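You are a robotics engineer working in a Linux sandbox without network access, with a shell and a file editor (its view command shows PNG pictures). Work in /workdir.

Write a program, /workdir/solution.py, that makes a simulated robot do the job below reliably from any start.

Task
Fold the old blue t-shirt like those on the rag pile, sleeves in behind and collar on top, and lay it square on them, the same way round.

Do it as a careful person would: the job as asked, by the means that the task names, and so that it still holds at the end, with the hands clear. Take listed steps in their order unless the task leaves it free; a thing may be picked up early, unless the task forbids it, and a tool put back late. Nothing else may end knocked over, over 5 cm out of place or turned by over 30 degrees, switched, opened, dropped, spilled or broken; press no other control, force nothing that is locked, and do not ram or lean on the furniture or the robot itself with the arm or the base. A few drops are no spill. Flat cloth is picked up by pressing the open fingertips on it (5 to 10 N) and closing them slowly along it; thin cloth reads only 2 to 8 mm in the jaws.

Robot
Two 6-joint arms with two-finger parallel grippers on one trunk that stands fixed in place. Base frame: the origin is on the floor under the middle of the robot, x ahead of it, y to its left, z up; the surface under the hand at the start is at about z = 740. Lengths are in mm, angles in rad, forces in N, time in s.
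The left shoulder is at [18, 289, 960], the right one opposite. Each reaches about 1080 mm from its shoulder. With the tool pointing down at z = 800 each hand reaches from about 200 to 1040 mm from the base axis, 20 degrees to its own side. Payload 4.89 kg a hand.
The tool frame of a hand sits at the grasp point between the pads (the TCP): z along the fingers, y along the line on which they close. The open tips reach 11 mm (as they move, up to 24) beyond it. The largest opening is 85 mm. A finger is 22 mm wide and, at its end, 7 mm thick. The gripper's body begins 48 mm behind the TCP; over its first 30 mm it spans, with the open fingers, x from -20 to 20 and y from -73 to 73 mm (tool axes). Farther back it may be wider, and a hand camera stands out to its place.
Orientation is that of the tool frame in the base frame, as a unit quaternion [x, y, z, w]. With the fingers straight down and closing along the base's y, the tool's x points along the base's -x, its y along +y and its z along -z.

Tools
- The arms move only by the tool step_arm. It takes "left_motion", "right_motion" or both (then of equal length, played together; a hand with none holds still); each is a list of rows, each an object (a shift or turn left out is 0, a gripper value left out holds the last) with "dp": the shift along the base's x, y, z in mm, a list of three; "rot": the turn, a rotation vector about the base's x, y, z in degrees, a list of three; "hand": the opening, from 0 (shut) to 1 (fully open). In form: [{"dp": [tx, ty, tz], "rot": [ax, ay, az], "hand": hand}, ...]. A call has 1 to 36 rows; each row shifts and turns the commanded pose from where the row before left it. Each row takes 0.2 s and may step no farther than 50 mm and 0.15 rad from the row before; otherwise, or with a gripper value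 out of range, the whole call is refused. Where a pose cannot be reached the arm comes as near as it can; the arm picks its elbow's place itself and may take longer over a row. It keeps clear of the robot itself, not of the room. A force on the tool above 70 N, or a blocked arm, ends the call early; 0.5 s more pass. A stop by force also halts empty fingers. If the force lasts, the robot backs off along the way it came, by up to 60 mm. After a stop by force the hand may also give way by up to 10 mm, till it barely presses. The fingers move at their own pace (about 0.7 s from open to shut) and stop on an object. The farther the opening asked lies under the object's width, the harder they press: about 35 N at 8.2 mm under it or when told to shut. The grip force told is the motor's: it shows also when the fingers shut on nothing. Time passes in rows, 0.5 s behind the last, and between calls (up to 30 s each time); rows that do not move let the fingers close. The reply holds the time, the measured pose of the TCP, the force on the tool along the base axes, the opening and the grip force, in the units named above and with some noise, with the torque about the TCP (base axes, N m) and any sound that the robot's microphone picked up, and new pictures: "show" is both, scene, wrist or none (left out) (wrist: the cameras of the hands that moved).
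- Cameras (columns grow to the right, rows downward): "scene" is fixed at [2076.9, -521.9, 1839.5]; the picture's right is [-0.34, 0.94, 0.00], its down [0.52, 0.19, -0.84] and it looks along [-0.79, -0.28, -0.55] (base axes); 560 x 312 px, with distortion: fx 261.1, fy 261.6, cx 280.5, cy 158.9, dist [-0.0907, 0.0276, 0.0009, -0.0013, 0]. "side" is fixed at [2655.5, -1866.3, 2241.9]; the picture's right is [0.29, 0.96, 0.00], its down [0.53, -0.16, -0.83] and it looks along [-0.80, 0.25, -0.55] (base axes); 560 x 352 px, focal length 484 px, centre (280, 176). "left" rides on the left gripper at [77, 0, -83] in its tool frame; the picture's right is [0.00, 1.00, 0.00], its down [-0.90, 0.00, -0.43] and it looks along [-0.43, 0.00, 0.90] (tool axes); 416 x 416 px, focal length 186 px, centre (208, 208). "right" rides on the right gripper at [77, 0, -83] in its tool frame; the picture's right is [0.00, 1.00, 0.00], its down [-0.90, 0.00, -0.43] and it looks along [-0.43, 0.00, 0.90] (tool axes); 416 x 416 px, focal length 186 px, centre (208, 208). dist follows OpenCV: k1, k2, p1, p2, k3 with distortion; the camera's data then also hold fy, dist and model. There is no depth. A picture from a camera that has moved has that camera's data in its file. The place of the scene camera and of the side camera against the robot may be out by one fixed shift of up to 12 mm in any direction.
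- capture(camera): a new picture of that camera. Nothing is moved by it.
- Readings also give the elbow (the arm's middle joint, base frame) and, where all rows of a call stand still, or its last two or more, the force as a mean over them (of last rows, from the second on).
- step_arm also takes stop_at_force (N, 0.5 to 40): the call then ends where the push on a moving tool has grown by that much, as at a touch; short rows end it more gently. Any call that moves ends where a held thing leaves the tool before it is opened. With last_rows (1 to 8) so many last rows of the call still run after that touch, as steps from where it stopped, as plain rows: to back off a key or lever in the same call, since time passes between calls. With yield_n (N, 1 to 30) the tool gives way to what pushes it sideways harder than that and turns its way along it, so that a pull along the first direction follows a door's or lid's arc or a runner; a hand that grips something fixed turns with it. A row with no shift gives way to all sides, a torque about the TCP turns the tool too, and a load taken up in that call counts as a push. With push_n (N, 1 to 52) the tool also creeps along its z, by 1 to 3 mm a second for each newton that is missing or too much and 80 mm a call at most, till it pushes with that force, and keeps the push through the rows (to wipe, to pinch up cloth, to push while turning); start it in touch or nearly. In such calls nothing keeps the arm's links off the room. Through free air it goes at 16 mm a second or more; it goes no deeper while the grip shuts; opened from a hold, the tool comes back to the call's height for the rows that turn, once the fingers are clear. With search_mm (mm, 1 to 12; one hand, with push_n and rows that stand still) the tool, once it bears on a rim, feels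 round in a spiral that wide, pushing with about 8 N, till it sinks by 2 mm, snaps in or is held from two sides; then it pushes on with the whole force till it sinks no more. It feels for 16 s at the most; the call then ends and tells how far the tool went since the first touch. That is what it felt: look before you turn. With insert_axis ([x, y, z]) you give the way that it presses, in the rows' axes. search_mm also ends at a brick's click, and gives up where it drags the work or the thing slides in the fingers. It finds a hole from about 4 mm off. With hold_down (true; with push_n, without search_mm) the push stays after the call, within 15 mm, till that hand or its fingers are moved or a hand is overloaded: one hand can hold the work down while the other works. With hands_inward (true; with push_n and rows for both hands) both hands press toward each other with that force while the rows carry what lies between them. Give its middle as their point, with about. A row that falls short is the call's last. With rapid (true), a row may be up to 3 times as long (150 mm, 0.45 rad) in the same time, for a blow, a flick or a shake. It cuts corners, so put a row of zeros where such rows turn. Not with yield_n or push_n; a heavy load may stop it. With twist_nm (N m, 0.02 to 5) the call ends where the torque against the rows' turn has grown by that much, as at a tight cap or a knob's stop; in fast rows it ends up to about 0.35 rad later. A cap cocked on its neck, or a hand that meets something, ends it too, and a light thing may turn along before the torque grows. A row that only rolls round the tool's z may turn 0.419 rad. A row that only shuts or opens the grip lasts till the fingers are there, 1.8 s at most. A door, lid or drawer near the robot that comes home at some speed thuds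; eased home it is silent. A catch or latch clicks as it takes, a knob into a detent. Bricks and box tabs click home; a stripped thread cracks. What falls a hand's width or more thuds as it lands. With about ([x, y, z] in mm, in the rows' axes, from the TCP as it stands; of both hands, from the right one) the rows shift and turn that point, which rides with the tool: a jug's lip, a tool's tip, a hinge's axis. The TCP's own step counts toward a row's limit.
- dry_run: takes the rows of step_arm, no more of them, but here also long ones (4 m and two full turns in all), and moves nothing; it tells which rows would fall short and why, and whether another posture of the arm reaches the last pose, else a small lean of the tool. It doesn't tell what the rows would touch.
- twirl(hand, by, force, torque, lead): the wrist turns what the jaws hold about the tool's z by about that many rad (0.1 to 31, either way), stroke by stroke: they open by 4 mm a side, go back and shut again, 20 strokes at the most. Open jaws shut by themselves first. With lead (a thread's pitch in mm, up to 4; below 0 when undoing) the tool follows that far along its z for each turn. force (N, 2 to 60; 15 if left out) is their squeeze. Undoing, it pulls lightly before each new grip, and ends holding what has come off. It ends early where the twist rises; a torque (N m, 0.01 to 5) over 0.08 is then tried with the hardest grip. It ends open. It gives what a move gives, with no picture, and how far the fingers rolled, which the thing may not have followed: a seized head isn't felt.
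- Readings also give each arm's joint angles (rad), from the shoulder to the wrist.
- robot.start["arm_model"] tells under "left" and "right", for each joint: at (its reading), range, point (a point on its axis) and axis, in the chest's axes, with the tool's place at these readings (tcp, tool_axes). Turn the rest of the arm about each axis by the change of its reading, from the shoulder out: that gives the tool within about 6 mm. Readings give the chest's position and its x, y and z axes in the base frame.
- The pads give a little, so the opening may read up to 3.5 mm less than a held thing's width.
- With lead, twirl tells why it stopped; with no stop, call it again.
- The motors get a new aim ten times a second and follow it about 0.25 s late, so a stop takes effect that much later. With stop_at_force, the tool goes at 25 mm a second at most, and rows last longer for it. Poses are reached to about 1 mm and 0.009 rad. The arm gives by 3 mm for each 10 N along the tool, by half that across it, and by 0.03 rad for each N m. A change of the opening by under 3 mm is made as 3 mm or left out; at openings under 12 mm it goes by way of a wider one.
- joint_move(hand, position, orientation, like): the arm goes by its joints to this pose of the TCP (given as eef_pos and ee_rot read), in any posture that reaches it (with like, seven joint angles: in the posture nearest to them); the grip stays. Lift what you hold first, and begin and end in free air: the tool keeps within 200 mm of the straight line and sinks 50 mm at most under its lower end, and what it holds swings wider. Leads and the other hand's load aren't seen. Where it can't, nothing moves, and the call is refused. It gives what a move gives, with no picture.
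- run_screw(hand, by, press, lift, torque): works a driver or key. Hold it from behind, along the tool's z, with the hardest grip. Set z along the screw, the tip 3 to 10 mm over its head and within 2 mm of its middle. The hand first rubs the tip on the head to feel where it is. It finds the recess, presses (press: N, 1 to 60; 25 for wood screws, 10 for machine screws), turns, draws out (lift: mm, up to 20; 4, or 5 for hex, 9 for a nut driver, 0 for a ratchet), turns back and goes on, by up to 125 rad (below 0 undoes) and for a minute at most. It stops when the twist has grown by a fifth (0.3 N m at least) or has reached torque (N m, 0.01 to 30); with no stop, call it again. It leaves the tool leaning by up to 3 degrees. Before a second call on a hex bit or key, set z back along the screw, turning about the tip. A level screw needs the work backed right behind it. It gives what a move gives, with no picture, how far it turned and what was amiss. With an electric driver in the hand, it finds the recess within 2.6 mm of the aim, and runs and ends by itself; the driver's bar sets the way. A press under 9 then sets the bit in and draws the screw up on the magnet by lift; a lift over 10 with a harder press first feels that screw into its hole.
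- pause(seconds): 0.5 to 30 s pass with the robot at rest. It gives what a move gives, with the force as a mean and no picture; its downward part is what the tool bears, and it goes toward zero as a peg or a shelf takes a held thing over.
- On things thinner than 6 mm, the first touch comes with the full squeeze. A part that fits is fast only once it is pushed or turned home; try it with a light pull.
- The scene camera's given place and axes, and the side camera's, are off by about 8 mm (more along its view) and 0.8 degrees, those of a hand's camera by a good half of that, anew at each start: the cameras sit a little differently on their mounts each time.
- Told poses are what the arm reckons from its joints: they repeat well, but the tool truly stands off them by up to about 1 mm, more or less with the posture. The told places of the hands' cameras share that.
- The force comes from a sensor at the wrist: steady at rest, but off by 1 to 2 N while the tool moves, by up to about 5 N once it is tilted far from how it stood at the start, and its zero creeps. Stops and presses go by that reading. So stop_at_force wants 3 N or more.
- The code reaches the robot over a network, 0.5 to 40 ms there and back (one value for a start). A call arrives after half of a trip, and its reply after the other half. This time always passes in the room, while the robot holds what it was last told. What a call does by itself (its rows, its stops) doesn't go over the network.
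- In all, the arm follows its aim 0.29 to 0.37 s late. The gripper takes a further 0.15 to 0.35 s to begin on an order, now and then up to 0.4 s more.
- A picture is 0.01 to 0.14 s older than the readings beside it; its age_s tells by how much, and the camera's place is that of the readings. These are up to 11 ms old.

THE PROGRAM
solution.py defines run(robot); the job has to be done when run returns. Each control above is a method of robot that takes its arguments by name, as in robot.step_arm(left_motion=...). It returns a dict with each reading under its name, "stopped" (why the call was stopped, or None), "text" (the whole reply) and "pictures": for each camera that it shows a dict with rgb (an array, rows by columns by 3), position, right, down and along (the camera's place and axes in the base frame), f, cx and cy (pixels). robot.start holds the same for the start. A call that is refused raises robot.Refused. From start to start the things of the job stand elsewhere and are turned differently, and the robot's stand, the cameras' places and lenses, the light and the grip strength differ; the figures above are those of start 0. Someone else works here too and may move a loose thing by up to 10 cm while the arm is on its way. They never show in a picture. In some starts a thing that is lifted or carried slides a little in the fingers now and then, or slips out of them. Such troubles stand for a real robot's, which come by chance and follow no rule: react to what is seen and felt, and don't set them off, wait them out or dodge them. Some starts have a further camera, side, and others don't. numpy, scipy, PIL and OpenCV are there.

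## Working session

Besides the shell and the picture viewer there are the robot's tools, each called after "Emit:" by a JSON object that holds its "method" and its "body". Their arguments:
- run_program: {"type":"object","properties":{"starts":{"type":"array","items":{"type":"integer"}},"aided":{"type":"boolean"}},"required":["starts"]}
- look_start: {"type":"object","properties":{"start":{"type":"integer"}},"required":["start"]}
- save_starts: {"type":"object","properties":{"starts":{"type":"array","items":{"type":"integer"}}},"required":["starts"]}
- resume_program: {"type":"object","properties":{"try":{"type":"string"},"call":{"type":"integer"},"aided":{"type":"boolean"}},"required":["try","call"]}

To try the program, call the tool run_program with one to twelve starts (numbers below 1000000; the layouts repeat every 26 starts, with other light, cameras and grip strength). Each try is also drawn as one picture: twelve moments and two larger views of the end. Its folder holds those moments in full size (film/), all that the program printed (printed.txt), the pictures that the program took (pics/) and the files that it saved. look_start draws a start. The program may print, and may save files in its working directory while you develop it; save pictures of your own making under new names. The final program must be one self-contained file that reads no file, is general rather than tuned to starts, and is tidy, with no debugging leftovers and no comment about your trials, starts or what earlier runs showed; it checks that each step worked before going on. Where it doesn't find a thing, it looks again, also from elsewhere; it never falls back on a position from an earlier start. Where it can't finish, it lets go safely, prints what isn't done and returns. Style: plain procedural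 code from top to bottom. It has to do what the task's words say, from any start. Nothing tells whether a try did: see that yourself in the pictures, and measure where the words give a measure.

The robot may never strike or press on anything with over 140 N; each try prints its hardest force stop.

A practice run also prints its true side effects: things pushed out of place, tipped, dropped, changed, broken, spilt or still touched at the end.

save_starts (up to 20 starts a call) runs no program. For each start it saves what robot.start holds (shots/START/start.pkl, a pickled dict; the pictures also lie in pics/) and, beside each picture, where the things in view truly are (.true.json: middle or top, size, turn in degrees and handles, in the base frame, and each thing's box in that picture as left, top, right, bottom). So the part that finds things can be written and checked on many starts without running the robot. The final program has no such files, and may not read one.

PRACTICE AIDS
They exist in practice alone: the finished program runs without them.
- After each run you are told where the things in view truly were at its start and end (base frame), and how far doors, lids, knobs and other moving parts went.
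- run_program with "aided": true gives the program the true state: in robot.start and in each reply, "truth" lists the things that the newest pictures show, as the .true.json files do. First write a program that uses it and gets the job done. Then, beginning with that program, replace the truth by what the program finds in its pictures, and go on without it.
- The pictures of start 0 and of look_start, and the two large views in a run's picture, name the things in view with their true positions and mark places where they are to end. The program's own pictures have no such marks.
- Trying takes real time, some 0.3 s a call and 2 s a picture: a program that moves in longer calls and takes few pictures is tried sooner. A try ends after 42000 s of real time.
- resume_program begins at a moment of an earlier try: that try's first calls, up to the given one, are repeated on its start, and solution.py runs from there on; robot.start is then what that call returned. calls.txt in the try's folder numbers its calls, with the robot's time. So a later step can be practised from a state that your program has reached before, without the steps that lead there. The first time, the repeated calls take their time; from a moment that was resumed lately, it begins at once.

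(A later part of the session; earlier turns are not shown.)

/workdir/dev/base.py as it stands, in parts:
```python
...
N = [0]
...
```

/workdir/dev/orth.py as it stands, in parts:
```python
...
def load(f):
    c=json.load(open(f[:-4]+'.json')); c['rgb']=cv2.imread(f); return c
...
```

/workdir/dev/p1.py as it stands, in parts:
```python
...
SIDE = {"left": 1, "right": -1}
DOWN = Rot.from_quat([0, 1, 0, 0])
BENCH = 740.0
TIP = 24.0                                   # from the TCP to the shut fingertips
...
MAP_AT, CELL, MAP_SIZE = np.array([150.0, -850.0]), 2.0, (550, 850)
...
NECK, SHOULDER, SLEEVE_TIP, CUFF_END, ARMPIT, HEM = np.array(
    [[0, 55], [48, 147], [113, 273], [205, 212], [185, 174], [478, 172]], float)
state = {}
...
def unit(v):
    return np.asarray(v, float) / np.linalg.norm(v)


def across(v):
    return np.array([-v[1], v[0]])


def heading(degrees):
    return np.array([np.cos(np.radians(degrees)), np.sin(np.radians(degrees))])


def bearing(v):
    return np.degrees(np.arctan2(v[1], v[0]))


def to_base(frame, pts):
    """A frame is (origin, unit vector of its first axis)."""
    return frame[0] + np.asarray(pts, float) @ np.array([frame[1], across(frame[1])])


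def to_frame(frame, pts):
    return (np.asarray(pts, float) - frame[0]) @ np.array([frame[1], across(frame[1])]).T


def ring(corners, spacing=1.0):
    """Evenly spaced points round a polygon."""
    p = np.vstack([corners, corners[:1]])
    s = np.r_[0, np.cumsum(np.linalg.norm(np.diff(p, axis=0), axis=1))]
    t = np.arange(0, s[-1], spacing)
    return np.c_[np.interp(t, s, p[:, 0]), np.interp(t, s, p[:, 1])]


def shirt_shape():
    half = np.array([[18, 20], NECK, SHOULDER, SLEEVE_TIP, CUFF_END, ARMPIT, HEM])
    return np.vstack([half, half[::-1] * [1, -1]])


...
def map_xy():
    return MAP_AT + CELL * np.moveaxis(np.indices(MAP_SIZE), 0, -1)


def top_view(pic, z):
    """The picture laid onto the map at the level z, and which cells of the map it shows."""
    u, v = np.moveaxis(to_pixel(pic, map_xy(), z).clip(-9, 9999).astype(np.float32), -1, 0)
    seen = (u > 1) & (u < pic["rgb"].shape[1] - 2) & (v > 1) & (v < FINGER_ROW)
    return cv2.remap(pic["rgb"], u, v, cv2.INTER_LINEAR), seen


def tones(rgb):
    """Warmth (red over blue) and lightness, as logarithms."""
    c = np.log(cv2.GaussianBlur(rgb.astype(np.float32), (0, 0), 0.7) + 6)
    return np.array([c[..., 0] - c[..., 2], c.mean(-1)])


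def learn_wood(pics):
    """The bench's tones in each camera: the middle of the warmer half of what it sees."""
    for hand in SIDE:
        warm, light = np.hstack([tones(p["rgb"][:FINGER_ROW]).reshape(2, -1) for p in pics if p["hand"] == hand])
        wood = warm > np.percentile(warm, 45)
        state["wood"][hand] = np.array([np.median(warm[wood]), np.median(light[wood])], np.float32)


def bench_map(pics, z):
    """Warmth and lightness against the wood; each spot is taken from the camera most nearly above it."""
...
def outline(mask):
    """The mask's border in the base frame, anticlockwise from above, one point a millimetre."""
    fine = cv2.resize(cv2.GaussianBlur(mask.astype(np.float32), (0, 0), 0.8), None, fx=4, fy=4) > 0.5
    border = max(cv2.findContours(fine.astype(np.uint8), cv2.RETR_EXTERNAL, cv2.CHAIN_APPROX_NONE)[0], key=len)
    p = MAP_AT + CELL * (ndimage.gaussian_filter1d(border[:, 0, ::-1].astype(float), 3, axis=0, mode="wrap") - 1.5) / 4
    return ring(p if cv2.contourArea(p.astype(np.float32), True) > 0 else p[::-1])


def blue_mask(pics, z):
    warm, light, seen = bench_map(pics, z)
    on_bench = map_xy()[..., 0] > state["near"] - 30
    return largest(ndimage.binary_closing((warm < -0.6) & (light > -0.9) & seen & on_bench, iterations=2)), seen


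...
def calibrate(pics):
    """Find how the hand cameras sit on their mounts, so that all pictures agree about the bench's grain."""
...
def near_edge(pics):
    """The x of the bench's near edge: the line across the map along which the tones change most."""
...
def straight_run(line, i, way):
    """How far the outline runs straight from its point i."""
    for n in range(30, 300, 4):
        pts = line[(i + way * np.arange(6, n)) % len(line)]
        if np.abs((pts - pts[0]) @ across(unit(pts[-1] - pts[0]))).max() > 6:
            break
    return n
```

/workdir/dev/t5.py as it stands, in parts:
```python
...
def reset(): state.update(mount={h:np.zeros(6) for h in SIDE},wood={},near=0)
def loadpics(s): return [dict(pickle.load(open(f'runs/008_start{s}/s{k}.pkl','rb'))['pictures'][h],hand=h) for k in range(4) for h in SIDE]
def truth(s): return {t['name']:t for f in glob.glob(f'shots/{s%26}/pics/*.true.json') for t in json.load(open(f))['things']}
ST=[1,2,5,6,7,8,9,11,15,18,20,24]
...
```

View /workdir/dev/m.png

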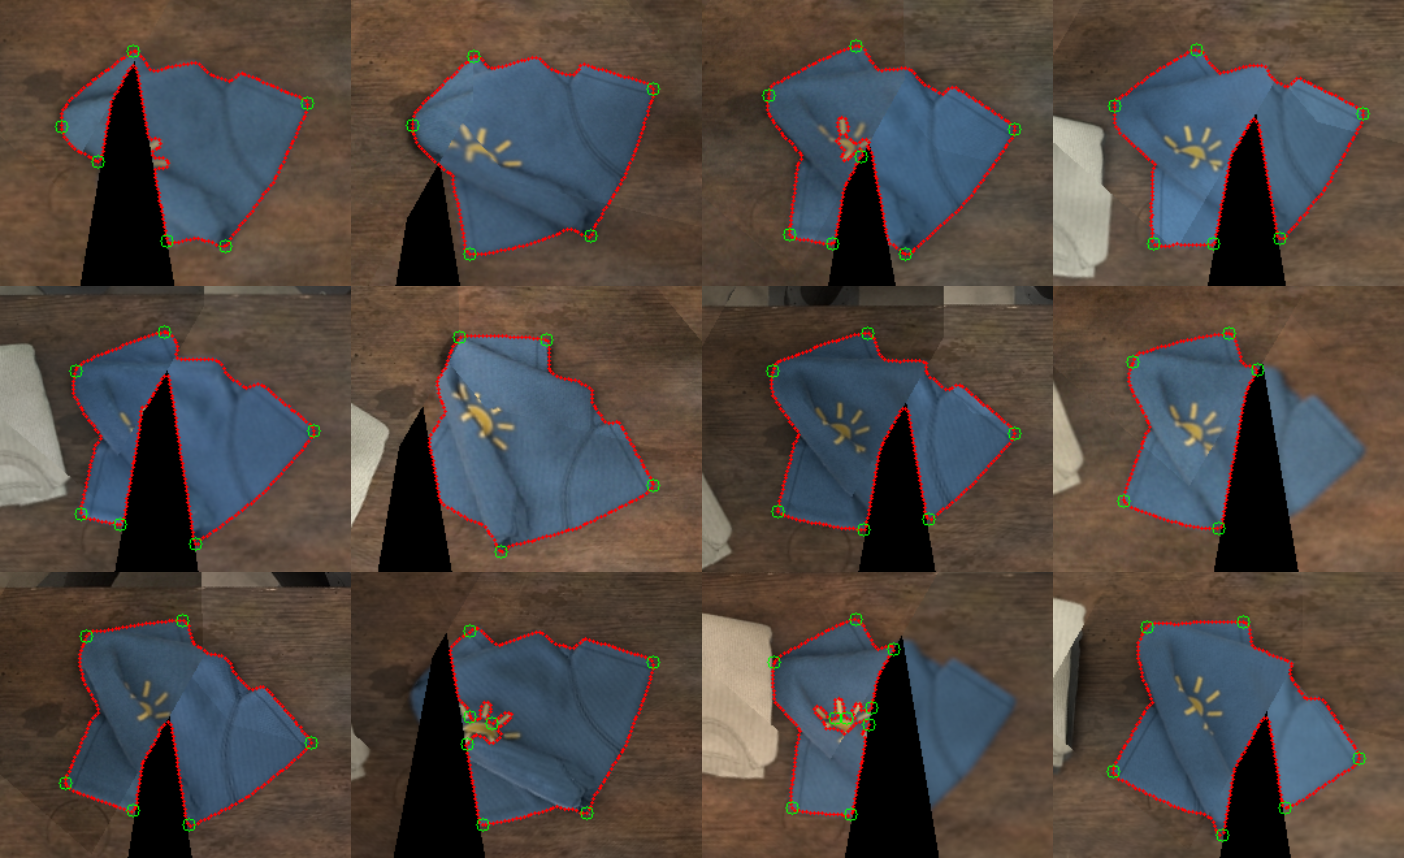

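```bash
cd /workdir; cat > dev/p2.py <<'E'


def find_sleeves(line):
    """Indices of the two sleeve tips: square corners with a cuff on one side and a long edge that leads to the other."""
    back, ahead = np.roll(line, 50, 0) - line, np.roll(line, -50, 0) - line
    angle = (bearing(back.T) - bearing(ahead.T)) % 360
    corners = np.flatnonzero((angle == ndimage.minimum_filter1d(angle, 61, mode="wrap")) & (np.abs(angle - 95) < 25))
    runs = {(i, way): straight_run(line, i, way) for i in corners for way in (1, -1)}

    def fault(i, way):
        return abs(angle[i] - 95) / 12 + abs(runs[i, -way] - 128) / 25 + max(0, 135 - runs[i, way]) / 20

    pairs = [(fault(a, 1) + fault(b, -1), a, b) for a in corners for b in corners if 280 < (b - a) % len(line) < 680]
    return min(pairs)[1:] if pairs and min(pairs)[0] < 4.5 else None


def pale_rectangle(pic, z):
    """Middle, one axis and sizes of the pale patch that is most like a folded shirt, if the picture shows all of it."""
    warm, light, seen = bench_map([pic], z)
    pale = (light > 0.35) & (warm < -0.08) & (warm > -0.6) & seen & (map_xy()[..., 0] > state["near"])
    labels, n = ndimage.label(ndimage.binary_opening(ndimage.binary_closing(pale, iterations=2), iterations=3))
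    for k in 1 + np.argsort(-np.bincount(labels.ravel())[1:])[:3]:
        patch = ndimage.binary_fill_holes(labels == k)
        if patch.sum() * CELL ** 2 > 170 ** 2 and seen[ndimage.binary_dilation(patch, iterations=2)].all():
            line = outline(patch)
            middle, size, angle = cv2.minAreaRect(line.astype(np.float32))
            if max(size) < 320:
                return np.array(middle), heading(angle), line
    return None


def collar_axis(pic, z, middle, axis):
    """Of a folded shirt's four sides, the one with seams near its middle."""
    light = tones(top_view(pic, z)[0])[1]
    seams = np.maximum(cv2.GaussianBlur(light, (0, 0), 3) - cv2.GaussianBlur(light, (0, 0), 0.8), 0) ** 2
    patch = np.mgrid[45:90:2, -50:50:2].reshape(2, -1).T
    ways = [axis, -axis, across(axis), -across(axis)]
    score = [ndimage.map_coordinates(seams, ((to_base((middle, w), patch) - MAP_AT) / CELL).T, order=1).mean() for w in ways]
    state["collar"] = np.round(np.sort(score)[::-1] / max(score), 2)
    return ways[np.argmax(score)]


def square_up(line, frame):
    """The frame in the middle of the near end of a folded shirt's outline, and its length and width."""
    for _ in range(2):
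        u, v = to_frame(frame, line).T
        t = (u - u.min()) / np.ptp(u)
        body = (t > 0.2) & (t < 0.9)
        mid = (v.max() + v.min()) / 2
        left, right = [np.polyfit(u[body & side], v[body & side], 1) for side in (v > mid, v < mid)]
        width = np.polyval(left - right, (u.min() + u.max()) / 2)
        centre = (left + right) / 2
        frame = to_base(frame, [u.min(), np.polyval(centre, u.min())]), unit(frame[1] + centre[0] * across(frame[1]))
    return frame, np.ptp(u), width


def fit_flat(line, frame):
    """The frame of the spread shirt, and how far its outline is at worst from that of a flat shirt."""
    model, tree = ring(shirt_shape(), 6), cKDTree(line)
    frame = frame[0] + line.mean(0) - to_base(frame, model).mean(0), frame[1]
    for _ in range(25):
        gap, nearest = tree.query(to_base(frame, model))
        good = gap < max(12, np.percentile(gap, 70))
        a, b = model[good] @ [1, 1j], line[nearest[good]] @ [1, 1j]
        axis = heading(np.angle(np.vdot(a - a.mean(), b - b.mean()), deg=True))
        frame = line[nearest[good]].mean(0) - to_base((0, axis), model[good].mean(0)), axis
    return frame, gap.max()


# ---------------------------------------------------------------- arms

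class Trouble(Exception):
    """A step did not go as it should."""


def pose(xy, z, yaw, lean=(0, 0)):
    return np.array([*xy, z, yaw, *lean], float)


def turn_of(p):
    return Rot.from_rotvec([p[5], -p[4], 0], degrees=True) * Rot.from_euler("z", p[3], degrees=True) * DOWN


def pointing(p):
    return turn_of(p).apply([0, 0, 1])


def shifted(p, by):
    return p + np.r_[by, 0, 0, 0]


def pose_now(hand):
    turn = Rot.from_quat(state["reply"][hand + "_ee_rot"])
    axis = turn.apply([0, 0, 1])
    lean = np.degrees(np.arctan2(np.hypot(*axis[:2]), -axis[2])) * heading(bearing(axis))
    jaws = (turn_of(pose((0, 0), 0, 0, lean)) * DOWN).inv().apply(turn.apply([0, 1, 0]))
    return np.array([*(state["reply"][hand + "_eef_pos"] + TIP * axis), bearing(-across(jaws)), *lean])


def yaw_for(direction, near):
    """The yaw nearest to near at which the jaws close along direction."""
    return (bearing(direction) - near) % 180 - 90 + near


def arm_base(hand):
    return np.array([60.0, 420.0 * SIDE[hand], 960.0])


def slack(hand, p):
    """By how much the pose lies inside the arm's reach, in mm."""
    axis = pointing(p)
    wrist = p[:3] - (TIP + 242) * axis - arm_base(hand)
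    radius = max(np.hypot(*wrist[:2]), 135)
    ahead = heading(bearing(wrist) + SIDE[hand] * np.degrees(np.arcsin(134 / radius)))
    joint = wrist - 100 * unit(np.cross(axis, [*across(ahead), 0]))
    return min(808 - np.hypot(joint[:2] @ ahead, joint[2]), radius - 272)


def in_reach(hand, p):
    """The pose, leant along the arm as little as its reach demands."""
    outward = unit(p[:2] - arm_base(hand)[:2])
    options = [p + np.r_[0, 0, 0, 0, outward * a] for a in sorted(range(-40, 60, 2), key=abs)]
    return max(options, key=lambda q: min(slack(hand, q), 0))


def step_arms(robot, rows, **options):
    """Play rows for one hand or both; gives the hand cameras' pictures, if any were asked for."""
    reply = state["reply"] = robot.step_arm(**{hand + "_motion": r for hand, r in rows.items()}, **options)
    return [dict(p, hand=hand) for hand, p in reply["pictures"].items() if hand in SIDE]


def move(robot, paths, grip=None, step=45, show="none"):
    """Lead the hands through their lists of poses, in step with each other; grip gives openings in mm."""
    rows, at = {hand: [] for hand in paths}, {hand: pose_now(hand) for hand in paths}
    for goals in zip(*paths.values()):
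        change = np.array(goals) - list(at.values())
        n = int(max(np.linalg.norm(change[:, :3], axis=1).max() / step, np.linalg.norm(change[:, 3:], axis=1).max() / 7.2)) + 1
        for hand, goal in zip(paths, goals):
            way = np.linspace(at[hand], goal, n + 1)
            rows[hand] += [{"dp": (b[:3] - a[:3] - TIP * (pointing(b) - pointing(a))).tolist(),
                            "rot": (turn_of(b) * turn_of(a).inv()).as_rotvec(degrees=True).tolist()} for a, b in zip(way, way[1:])]
            at[hand] = goal
    for hand, gap in (grip or {}).items():
        rows[hand][0]["hand"] = gap / 85
    total = len(next(iter(rows.values())))
    for k in range(0, total, 36):
        pics = step_arms(robot, {hand: r[k:k + 36] for hand, r in rows.items()}, show=show if k + 36 >= total else "none")
        if state["reply"]["stopped"]:
            raise Trouble(f"a move was stopped: {state['reply']['stopped']}")
    for hand, goal in at.items():
        if np.linalg.norm(pose_now(hand)[:3] - goal[:3]) > 10:
            raise Trouble(f"the {hand} hand did not get to {goal.round()}")
    return pics


def resting(hand):
    return pose((500, 440 * SIDE[hand]), 980, -45 * SIDE[hand])


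def go_over(robot, goals, grip, show="none"):
    """Go to poses above the bench; a hand that has none gets out of the way."""
    paths = {hand: [goals.get(hand, resting(hand))] for hand in SIDE}
    return move(robot, paths, {hand: grip.get(hand, 85) for hand in SIDE}, show=show)


# ---------------------------------------------------------------- looking

def survey(robot):
    """Look the bench over, learn its wood and near edge, and calibrate the hand cameras."""
    pics = [dict(p, hand=hand) for hand, p in robot.start["pictures"].items() if hand in SIDE]
    for x, y, z, yaw in ((480, 260, 1140, 0), (600, 330, 1020, 50), (620, 125, 1110, 90)):
        pics += go_over(robot, {hand: pose((x, y * side), z, -yaw * side) for hand, side in SIDE.items()}, {}, "wrist")
    learn_wood(pics[-4:])
    calibrate(pics)
    state["near"] = near_edge(pics) + 4
    return pics


def look_at_shirt(robot, y, z):
    """The shirt's outline at the level z; where the first look doesn't show all of it, the hands look from elsewhere."""
    for y_next in (-250, 250, None):
        pics = go_over(robot, {hand: in_reach(hand, pose((620, y + 110 * side), 1110, -90 * side)) for hand, side in SIDE.items()},
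                       {}, "wrist")
        mask, seen = blue_mask(pics, z)
        found = mask.sum() * CELL ** 2 > 150 ** 2
        if found and seen[ndimage.binary_dilation(mask, iterations=2)].all():
            return outline(mask)
        y = map_xy()[mask][:, 1].mean() if found else y_next
    raise Trouble("the blue shirt was not found")


def look_at_pile(robot, guess):
    """The pile's top shirt, from two pictures: its frame (middle, way to the collar), outline and height."""
    for offset in ((0, 0), (0, -120), (0, 120), (150, 0), (-150, 0)):
        spots = [guess + offset + [dx, 60] for dx in (-70, 70)]
        pics = [p for spot in spots for p in go_over(robot, {"right": in_reach("right", pose(spot, 1120, 90))}, {}, "wrist")
                if p["hand"] == "right"]
        low, high = [[pale_rectangle(p, BENCH + h) for p in pics] for h in (30, 70)]
        if all(found is not None for found in low + high):
            a, b = low[0][0] - low[1][0], high[0][0] - high[1][0]
            z = BENCH + 30 + 40 * a @ (a - b) / np.sum((a - b) ** 2)
            found = pale_rectangle(pics[1], z)
            if found is not None:
                middle, axis, line = found
                near_end, length, _ = square_up(line, (middle, collar_axis(pics[1], z, middle, axis)))
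                return {"frame": (to_base(near_end, [length / 2, 0]), near_end[1]), "line": line, "top": z + 10}
    raise Trouble("the rag pile was not found")


# ---------------------------------------------------------------- taking hold of cloth

def edge_grip(point, normal, bite, yaw_near, lean=0):
    """A grip on the cloth's edge: one finger on the bench just outside it, the other on the cloth, bite inside it."""
    return {"point": np.array(point), "normal": normal, "bite": bite, "yaw": yaw_for(normal, yaw_near), "lean": lean}


def opening(grip):
    return grip["bite"] + 7


def grip_pose(grip, height=0):
    """The open hand over its grip. It may lean sideways only, so that both fingertips meet the bench together."""
    middle = grip["point"] - grip["normal"] * (grip["bite"] - opening(grip) / 2)
    p = pose(middle, BENCH + 3 + 11 * abs(np.sin(np.radians(grip["lean"]))), grip["yaw"], grip["lean"] * heading(grip["yaw"]))
    return shifted(p, -height * pointing(p))


def lean_to_reach(hand, grip):
    options = [dict(grip, lean=grip["lean"] + a) for a in sorted(range(-36, 37, 2), key=abs)]
    return max(options, key=lambda g: min(slack(hand, grip_pose(g)), slack(hand, grip_pose(g, 120)), 0))


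def close_outline(pic, z):
    """Those points of the shirt's outline that a close picture shows."""
    mask, seen = blue_mask([pic], z)
    if not mask.any():
        raise Trouble("the shirt is not where it was")
    line = outline(mask)
    return line[ndimage.binary_erosion(seen, iterations=3)[tuple(((line - MAP_AT) / CELL).round().astype(int).T)]]


def on_edge(line, grip):
    """The grip, moved along its normal onto the outline."""
    out, side = to_frame((grip["point"], grip["normal"]), line).T
    near = (np.abs(side) < 11) & (np.abs(out) < 22)
    if near.sum() < 12:
        raise Trouble("the shirt's edge is not where it was")
    return dict(grip, point=grip["point"] + np.percentile(out[near], 70) * grip["normal"])


def corner_near(line, point, direction, radius):
    """The outline's farthest point in a direction, near a given point."""
    near = line[np.linalg.norm(line - point, axis=1) < radius]
    if len(near) > 20:
        out = near @ direction
        corner = near[out > out.max() - 1.5].mean(0) + 1.5 * direction
        if np.linalg.norm(corner - point) < radius - 10:
            return corner
    raise Trouble("the shirt's corner is not where it was")


def on_corner(line, grip):
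    return dict(grip, point=corner_near(line, grip["point"], grip["normal"], 45))


def on_hem_corner(line, grip):
    """The grip, moved onto the side seam next to the hem's corner, however that lies."""
    along = grip["along"]
    corner = corner_near(line, grip["point"], unit(along + grip["normal"]), 110)
    rays = line[np.abs(np.linalg.norm(line - corner, axis=1) - 50) < 5] - corner
    seam = unit(rays[rays @ along < np.min(rays @ along) + 12].mean(0))
    normal = across(seam) * np.sign(across(seam) @ grip["normal"])
    return on_edge(line, dict(grip, point=corner + 17 * seam, normal=normal, yaw=yaw_for(normal, grip["yaw"])))


def holds(hand):
    return state["reply"][hand + "_finger_gap"] > 1.2


def take(robot, grips, z=BENCH + 3):
    """Look closely at the grips, press the fingertips down there and shut the outer finger onto the inner one."""
    grips = {hand: lean_to_reach(hand, g) for hand, g in grips.items()}
    pics = go_over(robot, {hand: grip_pose(g, 120) for hand, g in grips.items()}, {h: opening(g) for h, g in grips.items()}, "wrist")
    for pic in pics:
        if pic["hand"] in grips:
            grip = grips[pic["hand"]]
            grips[pic["hand"]] = lean_to_reach(pic["hand"], grip.get("find", on_edge)(close_outline(pic, z), grip))
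    move(robot, {hand: [grip_pose(g, 45), grip_pose(g)] for hand, g in grips.items()}, step=30)
    step_arms(robot, {hand: [{}, {}] for hand in grips}, push_n=7)
    step_arms(robot, {hand: [{"dp": [*(-g["normal"] * opening(g) / 8), 0.3], "hand": opening(g) / 85 * (1 - k / 4)} for k in range(1, 5)]
                      + [{}, {}] for hand, g in grips.items()})
    if not all(map(holds, grips)):
        raise Trouble("the fingers shut on nothing")
    return grips


def carry(robot, paths, step=35):
    move(robot, paths, {hand: 0 for hand in paths}, step)
    if not all(map(holds, paths)):
        raise Trouble("the shirt slipped out of the fingers")


def let_go(robot, ways, gap=30, sweep=0):
    """Open, stroke the cloth's edge out flat along the given ways, and draw the fingers back."""
    step_arms(robot, {hand: [{"hand": gap / 85}] for hand in ways})
    paths = {}
    for hand, way in ways.items():
        end = shifted(pose_now(hand), [*(way * sweep), 0])
        back = shifted(end, -40 * pointing(end))
        paths[hand] = [in_reach(hand, p) for p in (end, back, shifted(back, [0, 0, 70]))]
    move(robot, paths, step=25)


def fold_path(hand, grip, point, normal, height, lean, over=0):
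    """Poses that lay the gripped edge over onto a point, to face along normal there, with the cloth hanging slack."""
    start = pose_now(hand)
    end = point - normal * grip["bite"]
    way, radius = unit(end - start[:2]), np.linalg.norm(end - start[:2]) / 2
    yaw = yaw_for(normal, start[3])
    path = []
    for t, x, h in ((0.25, 0.42, 0.57), (0.5, 1, 1), (0.75, 1.57, 0.57), (1, 2, 0)):
        extra = over * (1 - abs(2 * t - 1))
        path.append(in_reach(hand, pose(start[:2] + way * (radius * x + extra * min(x, 2 - x)), start[2] + (radius + extra) * h + height * t,
                                        start[3] + (yaw - start[3]) * t, start[4:] - way * lean * max(0, t - 0.25) / 0.75)))
    return path


# ---------------------------------------------------------------- the job

P = dict(tip_bite=24, hem_bite=20, side_lean=40, side_sweep=0, side_over=20, half=104, both=False, low=13,
         half_bite=24, half_lean=45, half_sweep=0, half_short=0, end_bite=30, end_sweep=25, end_low=16, end_drag=30, spread_bite=30)


def choose_place(pile):
    """Where to spread the shirt: on the bench, clear of the pile, and with its hem as near to both arms as may be."""
    shape, tree = ring(shirt_shape(), 15), cKDTree(pile["line"])
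    best = None
    for x in range(int(max(400, state["near"] + 18)), 560, 10):
        for y in range(20, 260, 8):
            for turn in range(0, -15, -2):
                frame = np.array([x, y], float), heading(turn)
                pts = to_base(frame, shape)
                hem = to_base(frame, [HEM[0], 0])
                cost = hem[0] + 0.6 * abs(hem[1]) + 0.1 * y + 1.5 * abs(turn)
                if (best is None or cost < best[0]) and pts[:, 0].min() > state["near"] + 12 and tree.query(pts)[0].min() > 32 \
                        and not (np.abs(to_frame(pile["frame"], pts)).max(1) < 100).any() \
                        and all(slack(hand, laying_path(frame, hand)[-1]) > 0 for hand in SIDE):
                    best = cost, frame
    if best is None:
        raise Trouble("there is no room to spread the shirt")
    return best[1]


def laying_path(frame, hand):
    """From high over the hem's place down to the shoulder's, drawing the hanging shirt toward the robot."""
    side = SIDE[hand]
    return [pose(to_base(frame, [u, 180 * side]), BENCH + h, bearing(frame[1]) - 90 * side, frame[1] * lean)
            for u, h, lean in ((477, 458, 45), (503, 425, 50), (278, 175, 50), (128, 45, 50), (78, 15, 50))]


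def spread(robot, line, frame):
    """Lift the shirt by the upper edges of its sleeves and lay it down on its front."""
    tips = find_sleeves(line)
    if tips is None:
        raise Trouble("the sleeves were not found")
    grips = []
    for tip, way in zip(tips, (1, -1)):
        i = tip + way * 110
        normal = -across(unit(line[(i + 20) % len(line)] - line[(i - 20) % len(line)]))
        grips.append((line[i % len(line)], normal))
    grips.sort(key=lambda g: -g[0][1])
    take(robot, {hand: edge_grip(*g, P["spread_bite"], -90 * side) for (hand, side), g in zip(SIDE.items(), grips)})
    paths = {}
    for hand, side in SIDE.items():
        raised = pose(to_base(frame, [250, 160 * side]), BENCH + 290, bearing(frame[1]) - 90 * side)
        paths[hand] = [shifted(pose_now(hand), [0, 0, 45])] + [in_reach(hand, p) for p in [raised] + laying_path(frame, hand)]
    carry(robot, {hand: path[:3] for hand, path in paths.items()}, 40)
    carry(robot, {hand: path[3:] for hand, path in paths.items()})
    let_go(robot, {hand: -frame[1] for hand in SIDE}, 34)


def fold_side(robot, frame, hand):
    """Fold one side over the back: first the sleeve by its tip, then the hem's corner."""
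    side, other = SIDE[hand], min(SIDE, key=lambda h: h == hand)
    outward = side * across(frame[1])

    def place(p, mirrored=False):
        return to_base(frame, [p[0], side * (2 * P["half"] + 6 - p[1] if mirrored else p[1])])

    tip_normal = unit(outward - 0.2 * frame[1])
    sleeve = dict(edge_grip(place(SLEEVE_TIP), tip_normal, P["tip_bite"], 0), find=on_corner)
    hem = dict(edge_grip(place(HEM - [17 if P["both"] else 35, 0]), outward, P["hem_bite"], 0), find=on_hem_corner, along=frame[1])
    jobs = [(sleeve, place(SLEEVE_TIP, True), unit(-outward - 0.2 * frame[1]), 0),
            (hem, place(HEM - [17, 0], True), -outward, P["side_over"])]
    for batch in ([{other: jobs[0], hand: jobs[1]}] if P["both"] else [{hand: jobs[0]}, {hand: jobs[1]}]):
        grips = take(robot, {h: job[0] for h, job in batch.items()})
        carry(robot, {h: fold_path(h, grips[h], job[1], job[2], P["low"], P["side_lean"], job[3]) for h, job in batch.items()}, 30)
        let_go(robot, {h: -outward for h in batch}, 28, P["side_sweep"])


def end_grips(frame, u, way, bite):
    """Grips on an end of the folded shirt, near its corners, with the wrists leaning apart."""
    return {hand: edge_grip(to_base(frame, [u, 76 * side]), way * frame[1], bite, -90 * side, 8) for hand, side in SIDE.items()}


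def fold_half(robot, frame, length):
    """Fold the hem onto the collar."""
    grips = take(robot, end_grips(frame, length, 1, P["half_bite"]), BENCH + 6)
    carry(robot, {hand: fold_path(hand, grips[hand], to_base(frame, [P["half_short"], 76 * side]), -frame[1], 20, P["half_lean"])
                  for hand, side in SIDE.items()})
    let_go(robot, {hand: -frame[1] for hand in SIDE}, 32, P["half_sweep"])


def turn_onto_pile(robot, frame, length, pile):
    """Lift the folded shirt by its open end and draw it over the pile, so that it comes to lie collar up."""
    bite = P["end_bite"]
    take(robot, end_grips(frame, 4, -1, bite), BENCH + 8)
    hang, end, top = length - bite, length / 2 - bite, pile["top"]
    paths = {}
    for hand, side in SIDE.items():
        def at(where, u, z):
            return in_reach(hand, pose(to_base(where, [u, 76 * side]), z, bearing(where[1]) - 90 * side, -8 * side * across(where[1])))
        first = -length / 2 - P["end_drag"]
        paths[hand] = [at(frame, bite + 0.4 * hang, BENCH + 0.55 * hang), at(frame, bite + 0.7 * hang, top + hang + 25),
                       at(pile["frame"], first, top + hang + 25), at(pile["frame"], first, top + hang - 20),
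                       at(pile["frame"], first + 0.4 * hang, top + 0.75 * hang), at(pile["frame"], end - 0.25 * hang, top + 0.3 * hang),
                       at(pile["frame"], end, top + P["end_low"])]
    carry(robot, {hand: path[:3] for hand, path in paths.items()})
    carry(robot, {hand: path[3:] for hand, path in paths.items()}, 28)
    let_go(robot, {hand: pile["frame"][1] for hand in SIDE}, 32, P["end_sweep"])


def run(robot):
    state.update(reply=robot.start, mount={hand: np.zeros(6) for hand in SIDE}, wood={}, near=0)
    pics = survey(robot)
    pile = look_at_pile(robot, np.array([580.0, -370.0]))
    place = choose_place(pile)
    note("pile", pile["frame"], pile["top"], state["collar"], "near", state["near"], "place", place)
    spread(robot, look_at_shirt(robot, 0, BENCH + 3), place)
    frame, misfit = fit_flat(look_at_shirt(robot, place[0][1], BENCH + 3), place)
    note("flat", frame, misfit)
    for hand in SIDE:
        fold_side(robot, frame, hand)
    frame, length, width = square_up(look_at_shirt(robot, frame[0][1], BENCH + 6), frame)
    note("strip", frame, length, width)
    fold_half(robot, frame, length)
    frame, length, width = square_up(look_at_shirt(robot, frame[0][1], BENCH + 10), frame)
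    note("packet", frame, length, width)
    turn_onto_pile(robot, frame, length, pile)
    line = look_at_shirt(robot, pile["frame"][0][1] + 50, pile["top"] + 10)
    note("final", to_frame(pile["frame"], line).min(0), to_frame(pile["frame"], line).max(0))
E
cat > dev/hook.py <<'E'


# ================================================================ development only
import os, re, time, pickle, traceback, sys
np.set_printoptions(precision=1, suppress=True, linewidth=250)
START = int(re.search(r"start(\d+)", os.getcwd()).group(1)) if "start" in os.getcwd() else 0
LOG = open("log.txt", "w") if "runs" in os.getcwd() else sys.stdout
T0 = time.time(); N = [0]
def note(tag, *a):
    print("##", tag, *[np.round(x, 2) if isinstance(x, float) else (x[0].round(1), round(float(bearing(x[1])), 1)) if isinstance(x, tuple) else x for x in a], file=LOG, flush=True)
    pickle.dump(dict(N[-1], mount=state["mount"], wood=state["wood"], near=state["near"]), open(tag + ".pkl", "wb"))
class Spy:
    def __init__(self, r): self.r = r; self.start = r.start; self.Refused = r.Refused
    def __getattr__(self, k): return getattr(self.r, k)
    def step_arm(self, **k):
        r = self.r.step_arm(**k); N[0] += 1
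        who = [f.name for f in traceback.extract_stack() if f.name not in ("step_arm", "step_arms", "move", "go_over", "<module>", "<listcomp>")][-2:]
        extra = [l[:170] for l in r["text"].split("\n") if l.strip() and not l.startswith(("clock", "left_", "right_", "chest", "left joints", "right joints", "truth"))]
        print(N[0], "/".join(who), f"t={r['clock']:.1f} real={time.time() - T0:.0f}", *[f"{h[0]}{np.round(r[h + '_eef_pos']).astype(int).tolist()} F{r[h + '_force'][2]} gap{r[h + '_finger_gap']} g{r[h + '_grip_force']:.0f}" for h in SIDE if h + "_motion" in k], r["stopped"] or "", *extra, file=LOG, flush=True)
        if r["pictures"]:
            N[1:] = [r]; pickle.dump(r, open(f"c{N[0]:03d}.pkl", "wb"))
        return r
_run = run
def run(robot):
    P.update(variant(START))
    print(P, file=LOG)
    try: _run(Spy(robot))
    except Exception as e:
        traceback.print_exc(file=LOG); LOG.flush(); print("FAILED", e)
E
cat > dev/fake.py <<'E'
# offline check of the finders and of the planned poses
from t5 import *
import t5
G=t5.__dict__; exec(open('/workdir/dev/p2.py').read(),G); globals().update(G)
for s in ST:
    reset(); pics=loadpics(s); T=truth(s); learn_wood(pics[2:]); calibrate(pics); state['near']=near_edge(pics)+4
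    w=T['folded white t-shirt']; o=[]
    for p in pics[1::2]:
        f=pale_rectangle(p,792)
        if f is not None:
            ax=collar_axis(p,792,f[0],f[1]); fr,l,wd=square_up(f[2],(f[0],ax)); c=to_base(fr,[l/2,0])
            o.append(((c-w['centre'][:2]).round(),round(bearing(fr[1])-w['yaw']-90,1),round(l),round(wd),state['collar'][1])); pile={'frame':(c,fr[1]),'line':f[2]}
    if not o:
        fr=(np.array(w['centre'][:2]),heading(w['yaw']+90)); pile={'frame':fr,'line':ring(to_base(fr,[[122,107],[-122,107],[-122,-107],[122,-107]]))}
    t=time.time(); pl=choose_place(pile)
    print(s,o,'place',pl[0],round(bearing(pl[1])),round(time.time()-t,1),[round(slack(h,p)) for h in SIDE for p in laying_path(pl,h)[:2]])
E
python3 dev/fake.py
```

```text
1 [(array([-0., -1.]), np.float64(1.5), 235, 203, np.float32(0.17))] place [402.  52.] -6 0.1 [110, 122, 128, 142]
2 [(array([ 0., -1.]), np.float64(1.7), 235, 204, np.float32(0.14)), (array([-0.,  1.]), np.float64(1.3), 239, 205, np.float32(0.11))] place [400. 124.] -14 0.1 [105, 116, 142, 158]
5 [(array([ 2., -6.]), np.float64(2.1), 237, 208, np.float32(0.44)), (array([ 1., -4.]), np.float64(-92.5), 225, 232, np.float32(0.97))] place [400.  20.] -2 0.0 [118, 131, 122, 136]
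6 [(array([-1.,  1.]), np.float64(1.0), 234, 203, np.float32(0.17))] place [400.  36.] -4 0.1 [115, 127, 126, 140]
7 [(array([-1.,  1.]), np.float64(0.7), 234, 204, np.float32(0.33)), (array([-1.,  0.]), np.float64(1.1), 235, 204, np.float32(0.29))] place [460. 100.] -12 0.0 [54, 63, 93, 107]
8 [(array([-1.,  0.]), np.float64(0.7), 237, 206, np.float32(0.1))] place [410. 180.] -14 0.1 [108, 120, 111, 126]
9 [] place [400.  20.] -2 0.0 [118, 131, 122, 136]
11 [(array([-1., -2.]), np.float64(0.6), 235, 205, np.float32(0.39))] place [404.  20.] -2 0.1 [115, 127, 119, 132]
15 [(array([-0., -5.]), np.float64(1.8), 237, 207, np.float32(0.34))] place [400.  20.] -2 0.0 [118, 131, 122, 136]
18 [(array([-1., -4.]), np.float64(0.9), 236, 205, np.float32(0.51))] place [452.  76.] -8 0.0 [68, 77, 89, 101]
20 [(array([-1., -2.]), np.float64(1.0), 236, 204, np.float32(0.24))] place [452.  84.] -8 0.0 [70, 79, 86, 98]
24 [(array([-1., -3.]), np.float64(1.6), 238, 205, np.float32(0.14))] place [400.  20.] -2 0.0 [118, 131, 122, 136]
```

```bash
cd /workdir; cat > dev/var.py <<'E'
def variant(s):
    return [dict(), dict(side_lean=0,side_sweep=30,half_sweep=20,end_sweep=0), dict(tip_bite=18,hem_bite=14,half_bite=18,end_bite=24),
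            dict(both=True), dict(both=True,side_lean=10,side_sweep=30), dict(side_lean=25,side_sweep=20,side_over=0,half=100,end_bite=38)][s//26%6]
E
cat > dev/mk.sh <<'E'
cd /workdir; cat dev/p1.py dev/p2.py dev/hook.py dev/var.py > solution.py; python3 -c "import ast;ast.parse(open('solution.py').read())"; python3 -m pyflakes solution.py 2>/dev/null; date
E
sh dev/mk.sh
cat > dev/mock.py <<'E'
# kinematic dry run of the motion code with no pictures
import sys; sys.path.insert(0,'/workdir/dev')
exec(open('/workdir/solution.py').read())
class M:
    def __init__(s):
        s.start=pickle.load(open('/workdir/shots/3/start.pkl','rb')); s.r={k:v for k,v in s.start.items() if k!='pictures'}; s.r['pictures']={}; s.r['stopped']=None; s.rows=0
    def step_arm(s,**k):
        for h in SIDE:
            rows=k.get(h+'_motion',[]); assert len(rows)<=36
            for row in rows:
                assert np.linalg.norm(row.get('dp',[0]))<=50 and np.linalg.norm(row.get('rot',[0]))<=8.59,row
                s.r[h+'_eef_pos']=(np.array(s.r[h+'_eef_pos'])+row.get('dp',0)).tolist(); s.r[h+'_ee_rot']=(Rot.from_rotvec(row.get('rot',[0,0,0]),degrees=True)*Rot.from_quat(s.r[h+'_ee_rot'])).as_quat().tolist()
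        state['reply']=s.r
        print(len(k.get('left_motion',k.get('right_motion'))),*[f"{h[0]}{pose_now(h).round().astype(int).tolist()} {slack(h,pose_now(h)):.0f}" for h in SIDE if h+'_motion' in k])
        return s.r
if __name__=='__main__':
    m=M(); state.update(reply=m.r,near=285); P.update(variant(int(sys.argv[1])))
    fr=(np.array([400.,40]),heading(-4)); pile={'frame':(np.array([603.,-465]),heading(-5)),'top':802}
    for h in SIDE: fold_side(m,fr,h)
    print('half'); fold_half(m,fr,478); print('turn'); turn_onto_pile(m,fr,244,pile)
E
python3 dev/mock.py 0
```

```text
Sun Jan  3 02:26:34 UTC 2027
7 l[533, 296, 863, 7, 0, 0] 217 r[500, -440, 980, 45, 0, 0] 168
5 l[533, 296, 743, 7, 0, 0] 217
2 l[533, 296, 743, 7, 0, 0] 217
6 l[535, 281, 744, 7, 0, 0] 223
16 l[515, -4, 757, -15, 3, 40] 166
1 l[515, -4, 757, -15, 3, 40] 166
6 l[513, -29, 858, -15, 3, 40] 130
9 l[853, 174, 863, -4, 0, 0] 69 r[500, -440, 980, 45, 0, 0] 168
5 l[853, 174, 743, -4, 0, 0] 87
2 l[853, 174, 743, -4, 0, 0] 87
6 l[853, 161, 744, -4, 0, 0] 83
8 l[864, 70, 757, -4, 10, 33] 8
1 l[864, 70, 757, -4, 10, 33] 8
6 l[858, 48, 860, -4, 13, 32] 9
13 l[500, 440, 980, -45, 0, 0] 168 r[496, -232, 863, -15, 0, 0] 203
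5 r[496, -232, 743, -15, 0, 0] 203
2 r[496, -232, 743, -15, 0, 0] 203
6 r[500, -217, 744, -15, 0, 0] 213
16 r[520, 67, 757, 7, -3, -40] 92
1 r[520, 67, 757, 7, -3, -40] 92
6 r[522, 93, 858, 7, -3, -40] 55
9 l[500, 440, 980, -45, 0, 0] 168 r[830, -156, 863, -4, 0, 0] 85
5 r[830, -156, 743, -4, 0, 0] 103
2 r[830, -156, 743, -4, 0, 0] 103
6 r[831, -143, 744, -4, 0, 0] 98
8 r[856, -54, 757, -4, 8, -30] 5
1 r[856, -54, 757, -4, 8, -30] 5
6 r[850, -34, 861, -4, 11, -28] 6
half
14 l[875, 100, 863, -94, -1, -8] 35 r[862, -85, 863, 86, 1, 8] 48
5 l[874, 83, 745, -94, -1, -8] 47 r[863, -69, 745, 86, 1, 8] 57
2 l[874, 83, 745, -94, -1, -8] 47 r[863, -69, 745, 86, 1, 8] 57
6 l[858, 84, 746, -94, -1, -8] 62 r[848, -67, 746, 86, 1, 8] 71
20 l[429, 114, 766, -94, 44, -11] 46 r[419, -37, 766, 86, 45, 5] 128
1 l[429, 114, 766, -94, 44, -11] 46 r[419, -37, 766, 86, 45, 5] 128
6 l[401, 121, 864, -94, 44, -11] 25 r[390, -41, 864, 86, 45, 5] 114
turn
7 l[422, 131, 863, -94, -1, -8] 171 r[409, -54, 863, 86, 1, 8] 206
5 l[421, 115, 745, -94, -1, -8] 180 r[410, -37, 745, 86, 1, 8] 219
2 l[421, 115, 745, -94, -1, -8] 180 r[410, -37, 745, 86, 1, 8] 219
6 l[439, 113, 746, -94, -1, -8] 195 r[429, -38, 746, 86, 1, 8] 231
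25 l[458, -376, 1041, -95, 1, -12] 8 r[445, -527, 1041, 85, 1, 8] 136
15 l[701, -397, 818, -95, 15, -28] 4 r[688, -549, 818, 85, 1, 8] 261
1 l[701, -397, 818, -95, 15, -28] 4 r[688, -549, 818, 85, 1, 8] 261
6 l[716, -381, 922, -95, 17, -30] 4 r[712, -556, 928, 85, 1, 8] 202
```

Emit:
{"method": "run_program", "body": {"starts": [315,341,367,393,419,445], "aided": true}}

```text
start 315: the program ran to its end; ended at 41 s after 16 calls; force stops 0; side effects: none; picture: runs/010_start315/film.png
truly, at the start (base frame, mm): blue t-shirt middle [493.0, -52.0, 753.0], its own corners (two of the hem, then the upper outer ends) [[459.0, 85.0, 742.0], [445.0, -87.0, 741.0], [597.0, -200.0, 741.0], [554.0, 169.0, 742.0]], the middle of its top edge [645.0, -21.0, 758.0], 44% lying open; folded white t-shirt middle [530.0, -405.0, 792.0], turned -94.0 degrees; folded green t-shirt middle [532.0, -414.0, 771.0], turned -93.0 degrees; folded grey t-shirt middle [538.0, -410.0, 750.0], turned -95.0 degrees; cardboard sign middle [816.0, -385.0, 772.0], turned -90.0 degrees; knee pad middle [850.0, 505.0, 775.0], turned -82.0 degrees
truly, at the end (base frame, mm): blue t-shirt middle [634.0, 6.0, 744.0], its own corners (two of the hem, then the upper outer ends) [[841.0, 173.0, 741.0], [831.0, -176.0, 741.0], [496.0, -252.0, 750.0], [547.0, 240.0, 741.0]], the middle of its top edge [438.0, 13.0, 745.0], 92% lying open; folded white t-shirt middle [530.0, -405.0, 792.0], turned -94.0 degrees; folded green t-shirt middle [532.0, -414.0, 771.0], turned -93.0 degrees; folded grey t-shirt middle [538.0, -410.0, 750.0], turned -95.0 degrees; cardboard sign middle [816.0, -385.0, 772.0], turned -90.0 degrees; knee pad middle [850.0, 505.0, 775.0], turned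 -82.0 degrees
FAILED the shirt's corner is not where it was

start 341: the program ran to its end; ended at 145 s after 61 calls; force stops 0; side effects: none; picture: runs/010_start341/film.png
truly, at the start (base frame, mm): blue t-shirt middle [493.0, -52.0, 753.0], its own corners (two of the hem, then the upper outer ends) [[459.0, 84.0, 742.0], [445.0, -88.0, 741.0], [597.0, -201.0, 741.0], [554.0, 169.0, 742.0]], the middle of its top edge [645.0, -21.0, 758.0], 44% lying open; folded white t-shirt middle [530.0, -405.0, 792.0], turned -94.0 degrees; folded green t-shirt middle [532.0, -414.0, 771.0], turned -93.0 degrees; cardboard sign middle [815.0, -385.0, 772.0], turned -90.0 degrees; folded grey t-shirt middle [538.0, -410.0, 750.0], turned -95.0 degrees; knee pad middle [850.0, 505.0, 775.0], turned -82.0 degrees
truly, at the end (base frame, mm): blue t-shirt middle [497.0, -438.0, 822.0], its own corners (two of the hem, then the upper outer ends) [[634.0, -369.0, 806.0], [612.0, -484.0, 804.0], [520.0, -392.0, 827.0], [520.0, -468.0, 824.0]], the middle of its top edge [565.0, -482.0, 837.0], 24% lying open; folded white t-shirt middle [530.0, -405.0, 792.0], turned -94.0 degrees; folded green t-shirt middle [532.0, -414.0, 771.0], turned -93.0 degrees; folded grey t-shirt middle [538.0, -410.0, 750.0], turned -95.0 degrees; cardboard sign middle [815.0, -385.0, 772.0], turned -90.0 degrees

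start 367: the program ran to its end; ended at 140 s after 61 calls; force stops 0; side effects: none; picture: runs/010_start367/film.png
truly, at the start (base frame, mm): blue t-shirt middle [493.0, -52.0, 753.0], its own corners (two of the hem, then the upper outer ends) [[459.0, 84.0, 742.0], [445.0, -88.0, 741.0], [597.0, -201.0, 741.0], [554.0, 169.0, 742.0]], the middle of its top edge [645.0, -21.0, 758.0], 44% lying open; folded white t-shirt middle [530.0, -405.0, 792.0], turned -94.0 degrees; folded green t-shirt middle [532.0, -414.0, 771.0], turned -93.0 degrees; folded grey t-shirt middle [538.0, -410.0, 750.0], turned -95.0 degrees; cardboard sign middle [815.0, -385.0, 772.0], turned -90.0 degrees
truly, at the end (base frame, mm): blue t-shirt middle [465.0, -316.0, 784.0], its own corners (two of the hem, then the upper outer ends) [[635.0, -338.0, 811.0], [589.0, -495.0, 806.0], [461.0, -234.0, 751.0], [386.0, -271.0, 747.0]], the middle of its top edge [390.0, -173.0, 742.0], 43% lying open; folded white t-shirt middle [530.0, -405.0, 792.0], turned -94.0 degrees; folded green t-shirt middle [532.0, -414.0, 771.0], turned -93.0 degrees; folded grey t-shirt middle [538.0, -410.0, 750.0], turned -95.0 degrees; cardboard sign middle [815.0, -385.0, 772.0], turned -90.0 degrees

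start 393: the program ran to its end; ended at 41 s after 16 calls; force stops 0; side effects: none; picture: runs/010_start393/film.png
truly, at the start (base frame, mm): blue t-shirt middle [493.0, -52.0, 753.0], its own corners (two of the hem, then the upper outer ends) [[459.0, 84.0, 742.0], [445.0, -88.0, 741.0], [597.0, -201.0, 741.0], [554.0, 169.0, 742.0]], the middle of its top edge [645.0, -21.0, 758.0], 44% lying open; folded white t-shirt middle [530.0, -405.0, 792.0], turned -94.0 degrees; cardboard sign middle [815.0, -385.0, 772.0], turned -90.0 degrees; folded green t-shirt middle [532.0, -414.0, 771.0], turned -93.0 degrees; folded grey t-shirt middle [538.0, -410.0, 750.0], turned -95.0 degrees
truly, at the end (base frame, mm): blue t-shirt middle [632.0, 10.0, 743.0], its own corners (two of the hem, then the upper outer ends) [[855.0, 174.0, 742.0], [851.0, -173.0, 742.0], [496.0, -251.0, 748.0], [523.0, 282.0, 743.0]], the middle of its top edge [420.0, 20.0, 742.0], 97% lying open; knee pad middle [850.0, 505.0, 775.0], turned -82.0 degrees; penetrating oil can middle [1120.0, -150.0, 1041.0], turned 90.0 degrees
FAILED the left hand did not get to [871. 164. 863.  -3.   0.   0.]

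start 419: the program ran to its end; ended at 40 s after 16 calls; force stops 0; side effects: none; picture: runs/010_start419/film.png
truly, at the start (base frame, mm): blue t-shirt middle [493.0, -52.0, 753.0], its own corners (two of the hem, then the upper outer ends) [[459.0, 84.0, 742.0], [445.0, -88.0, 741.0], [597.0, -201.0, 741.0], [554.0, 169.0, 742.0]], the middle of its top edge [645.0, -21.0, 758.0], 44% lying open; folded white t-shirt middle [530.0, -405.0, 792.0], turned -94.0 degrees; folded green t-shirt middle [532.0, -414.0, 771.0], turned -93.0 degrees; folded grey t-shirt middle [538.0, -410.0, 750.0], turned -95.0 degrees
truly, at the end (base frame, mm): blue t-shirt middle [628.0, 9.0, 743.0], its own corners (two of the hem, then the upper outer ends) [[854.0, 168.0, 742.0], [857.0, -175.0, 742.0], [492.0, -248.0, 752.0], [516.0, 284.0, 747.0]], the middle of its top edge [424.0, 20.0, 742.0], 97% lying open; knee pad middle [850.0, 505.0, 775.0], turned -82.0 degrees; penetrating oil can middle [1120.0, -150.0, 1041.0], turned 90.0 degrees
FAILED the left hand did not get to [873. 158. 863.  -4.   0.   0.]

start 445: the program ran to its end; ended at 112 s after 49 calls; force stops 0; side effects: old tee is still touched; picture: runs/010_start445/film.png
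truly, at the start (base frame, mm): blue t-shirt middle [493.0, -52.0, 753.0], its own corners (two of the hem, then the upper outer ends) [[459.0, 84.0, 742.0], [445.0, -88.0, 741.0], [597.0, -201.0, 741.0], [554.0, 169.0, 742.0]], the middle of its top edge [645.0, -21.0, 758.0], 44% lying open; folded white t-shirt middle [530.0, -405.0, 792.0], turned -94.0 degrees; folded green t-shirt middle [532.0, -414.0, 771.0], turned -93.0 degrees; folded grey t-shirt middle [538.0, -410.0, 750.0], turned -95.0 degrees; cardboard sign middle [815.0, -385.0, 772.0], turned -90.0 degrees
truly, at the end (base frame, mm): blue t-shirt middle [538.0, 24.0, 753.0], its own corners (two of the hem, then the upper outer ends) [[417.0, 96.0, 782.0], [433.0, -68.0, 766.0], [507.0, 78.0, 749.0], [503.0, -9.0, 753.0]], the middle of its top edge [415.0, 37.0, 742.0], 28% lying open; folded white t-shirt middle [530.0, -405.0, 792.0], turned -94.0 degrees; folded grey t-shirt middle [538.0, -410.0, 750.0], turned -95.0 degrees; folded green t-shirt middle [532.0, -414.0, 771.0], turned -93.0 degrees
FAILED the shirt slipped out of the fingers
```

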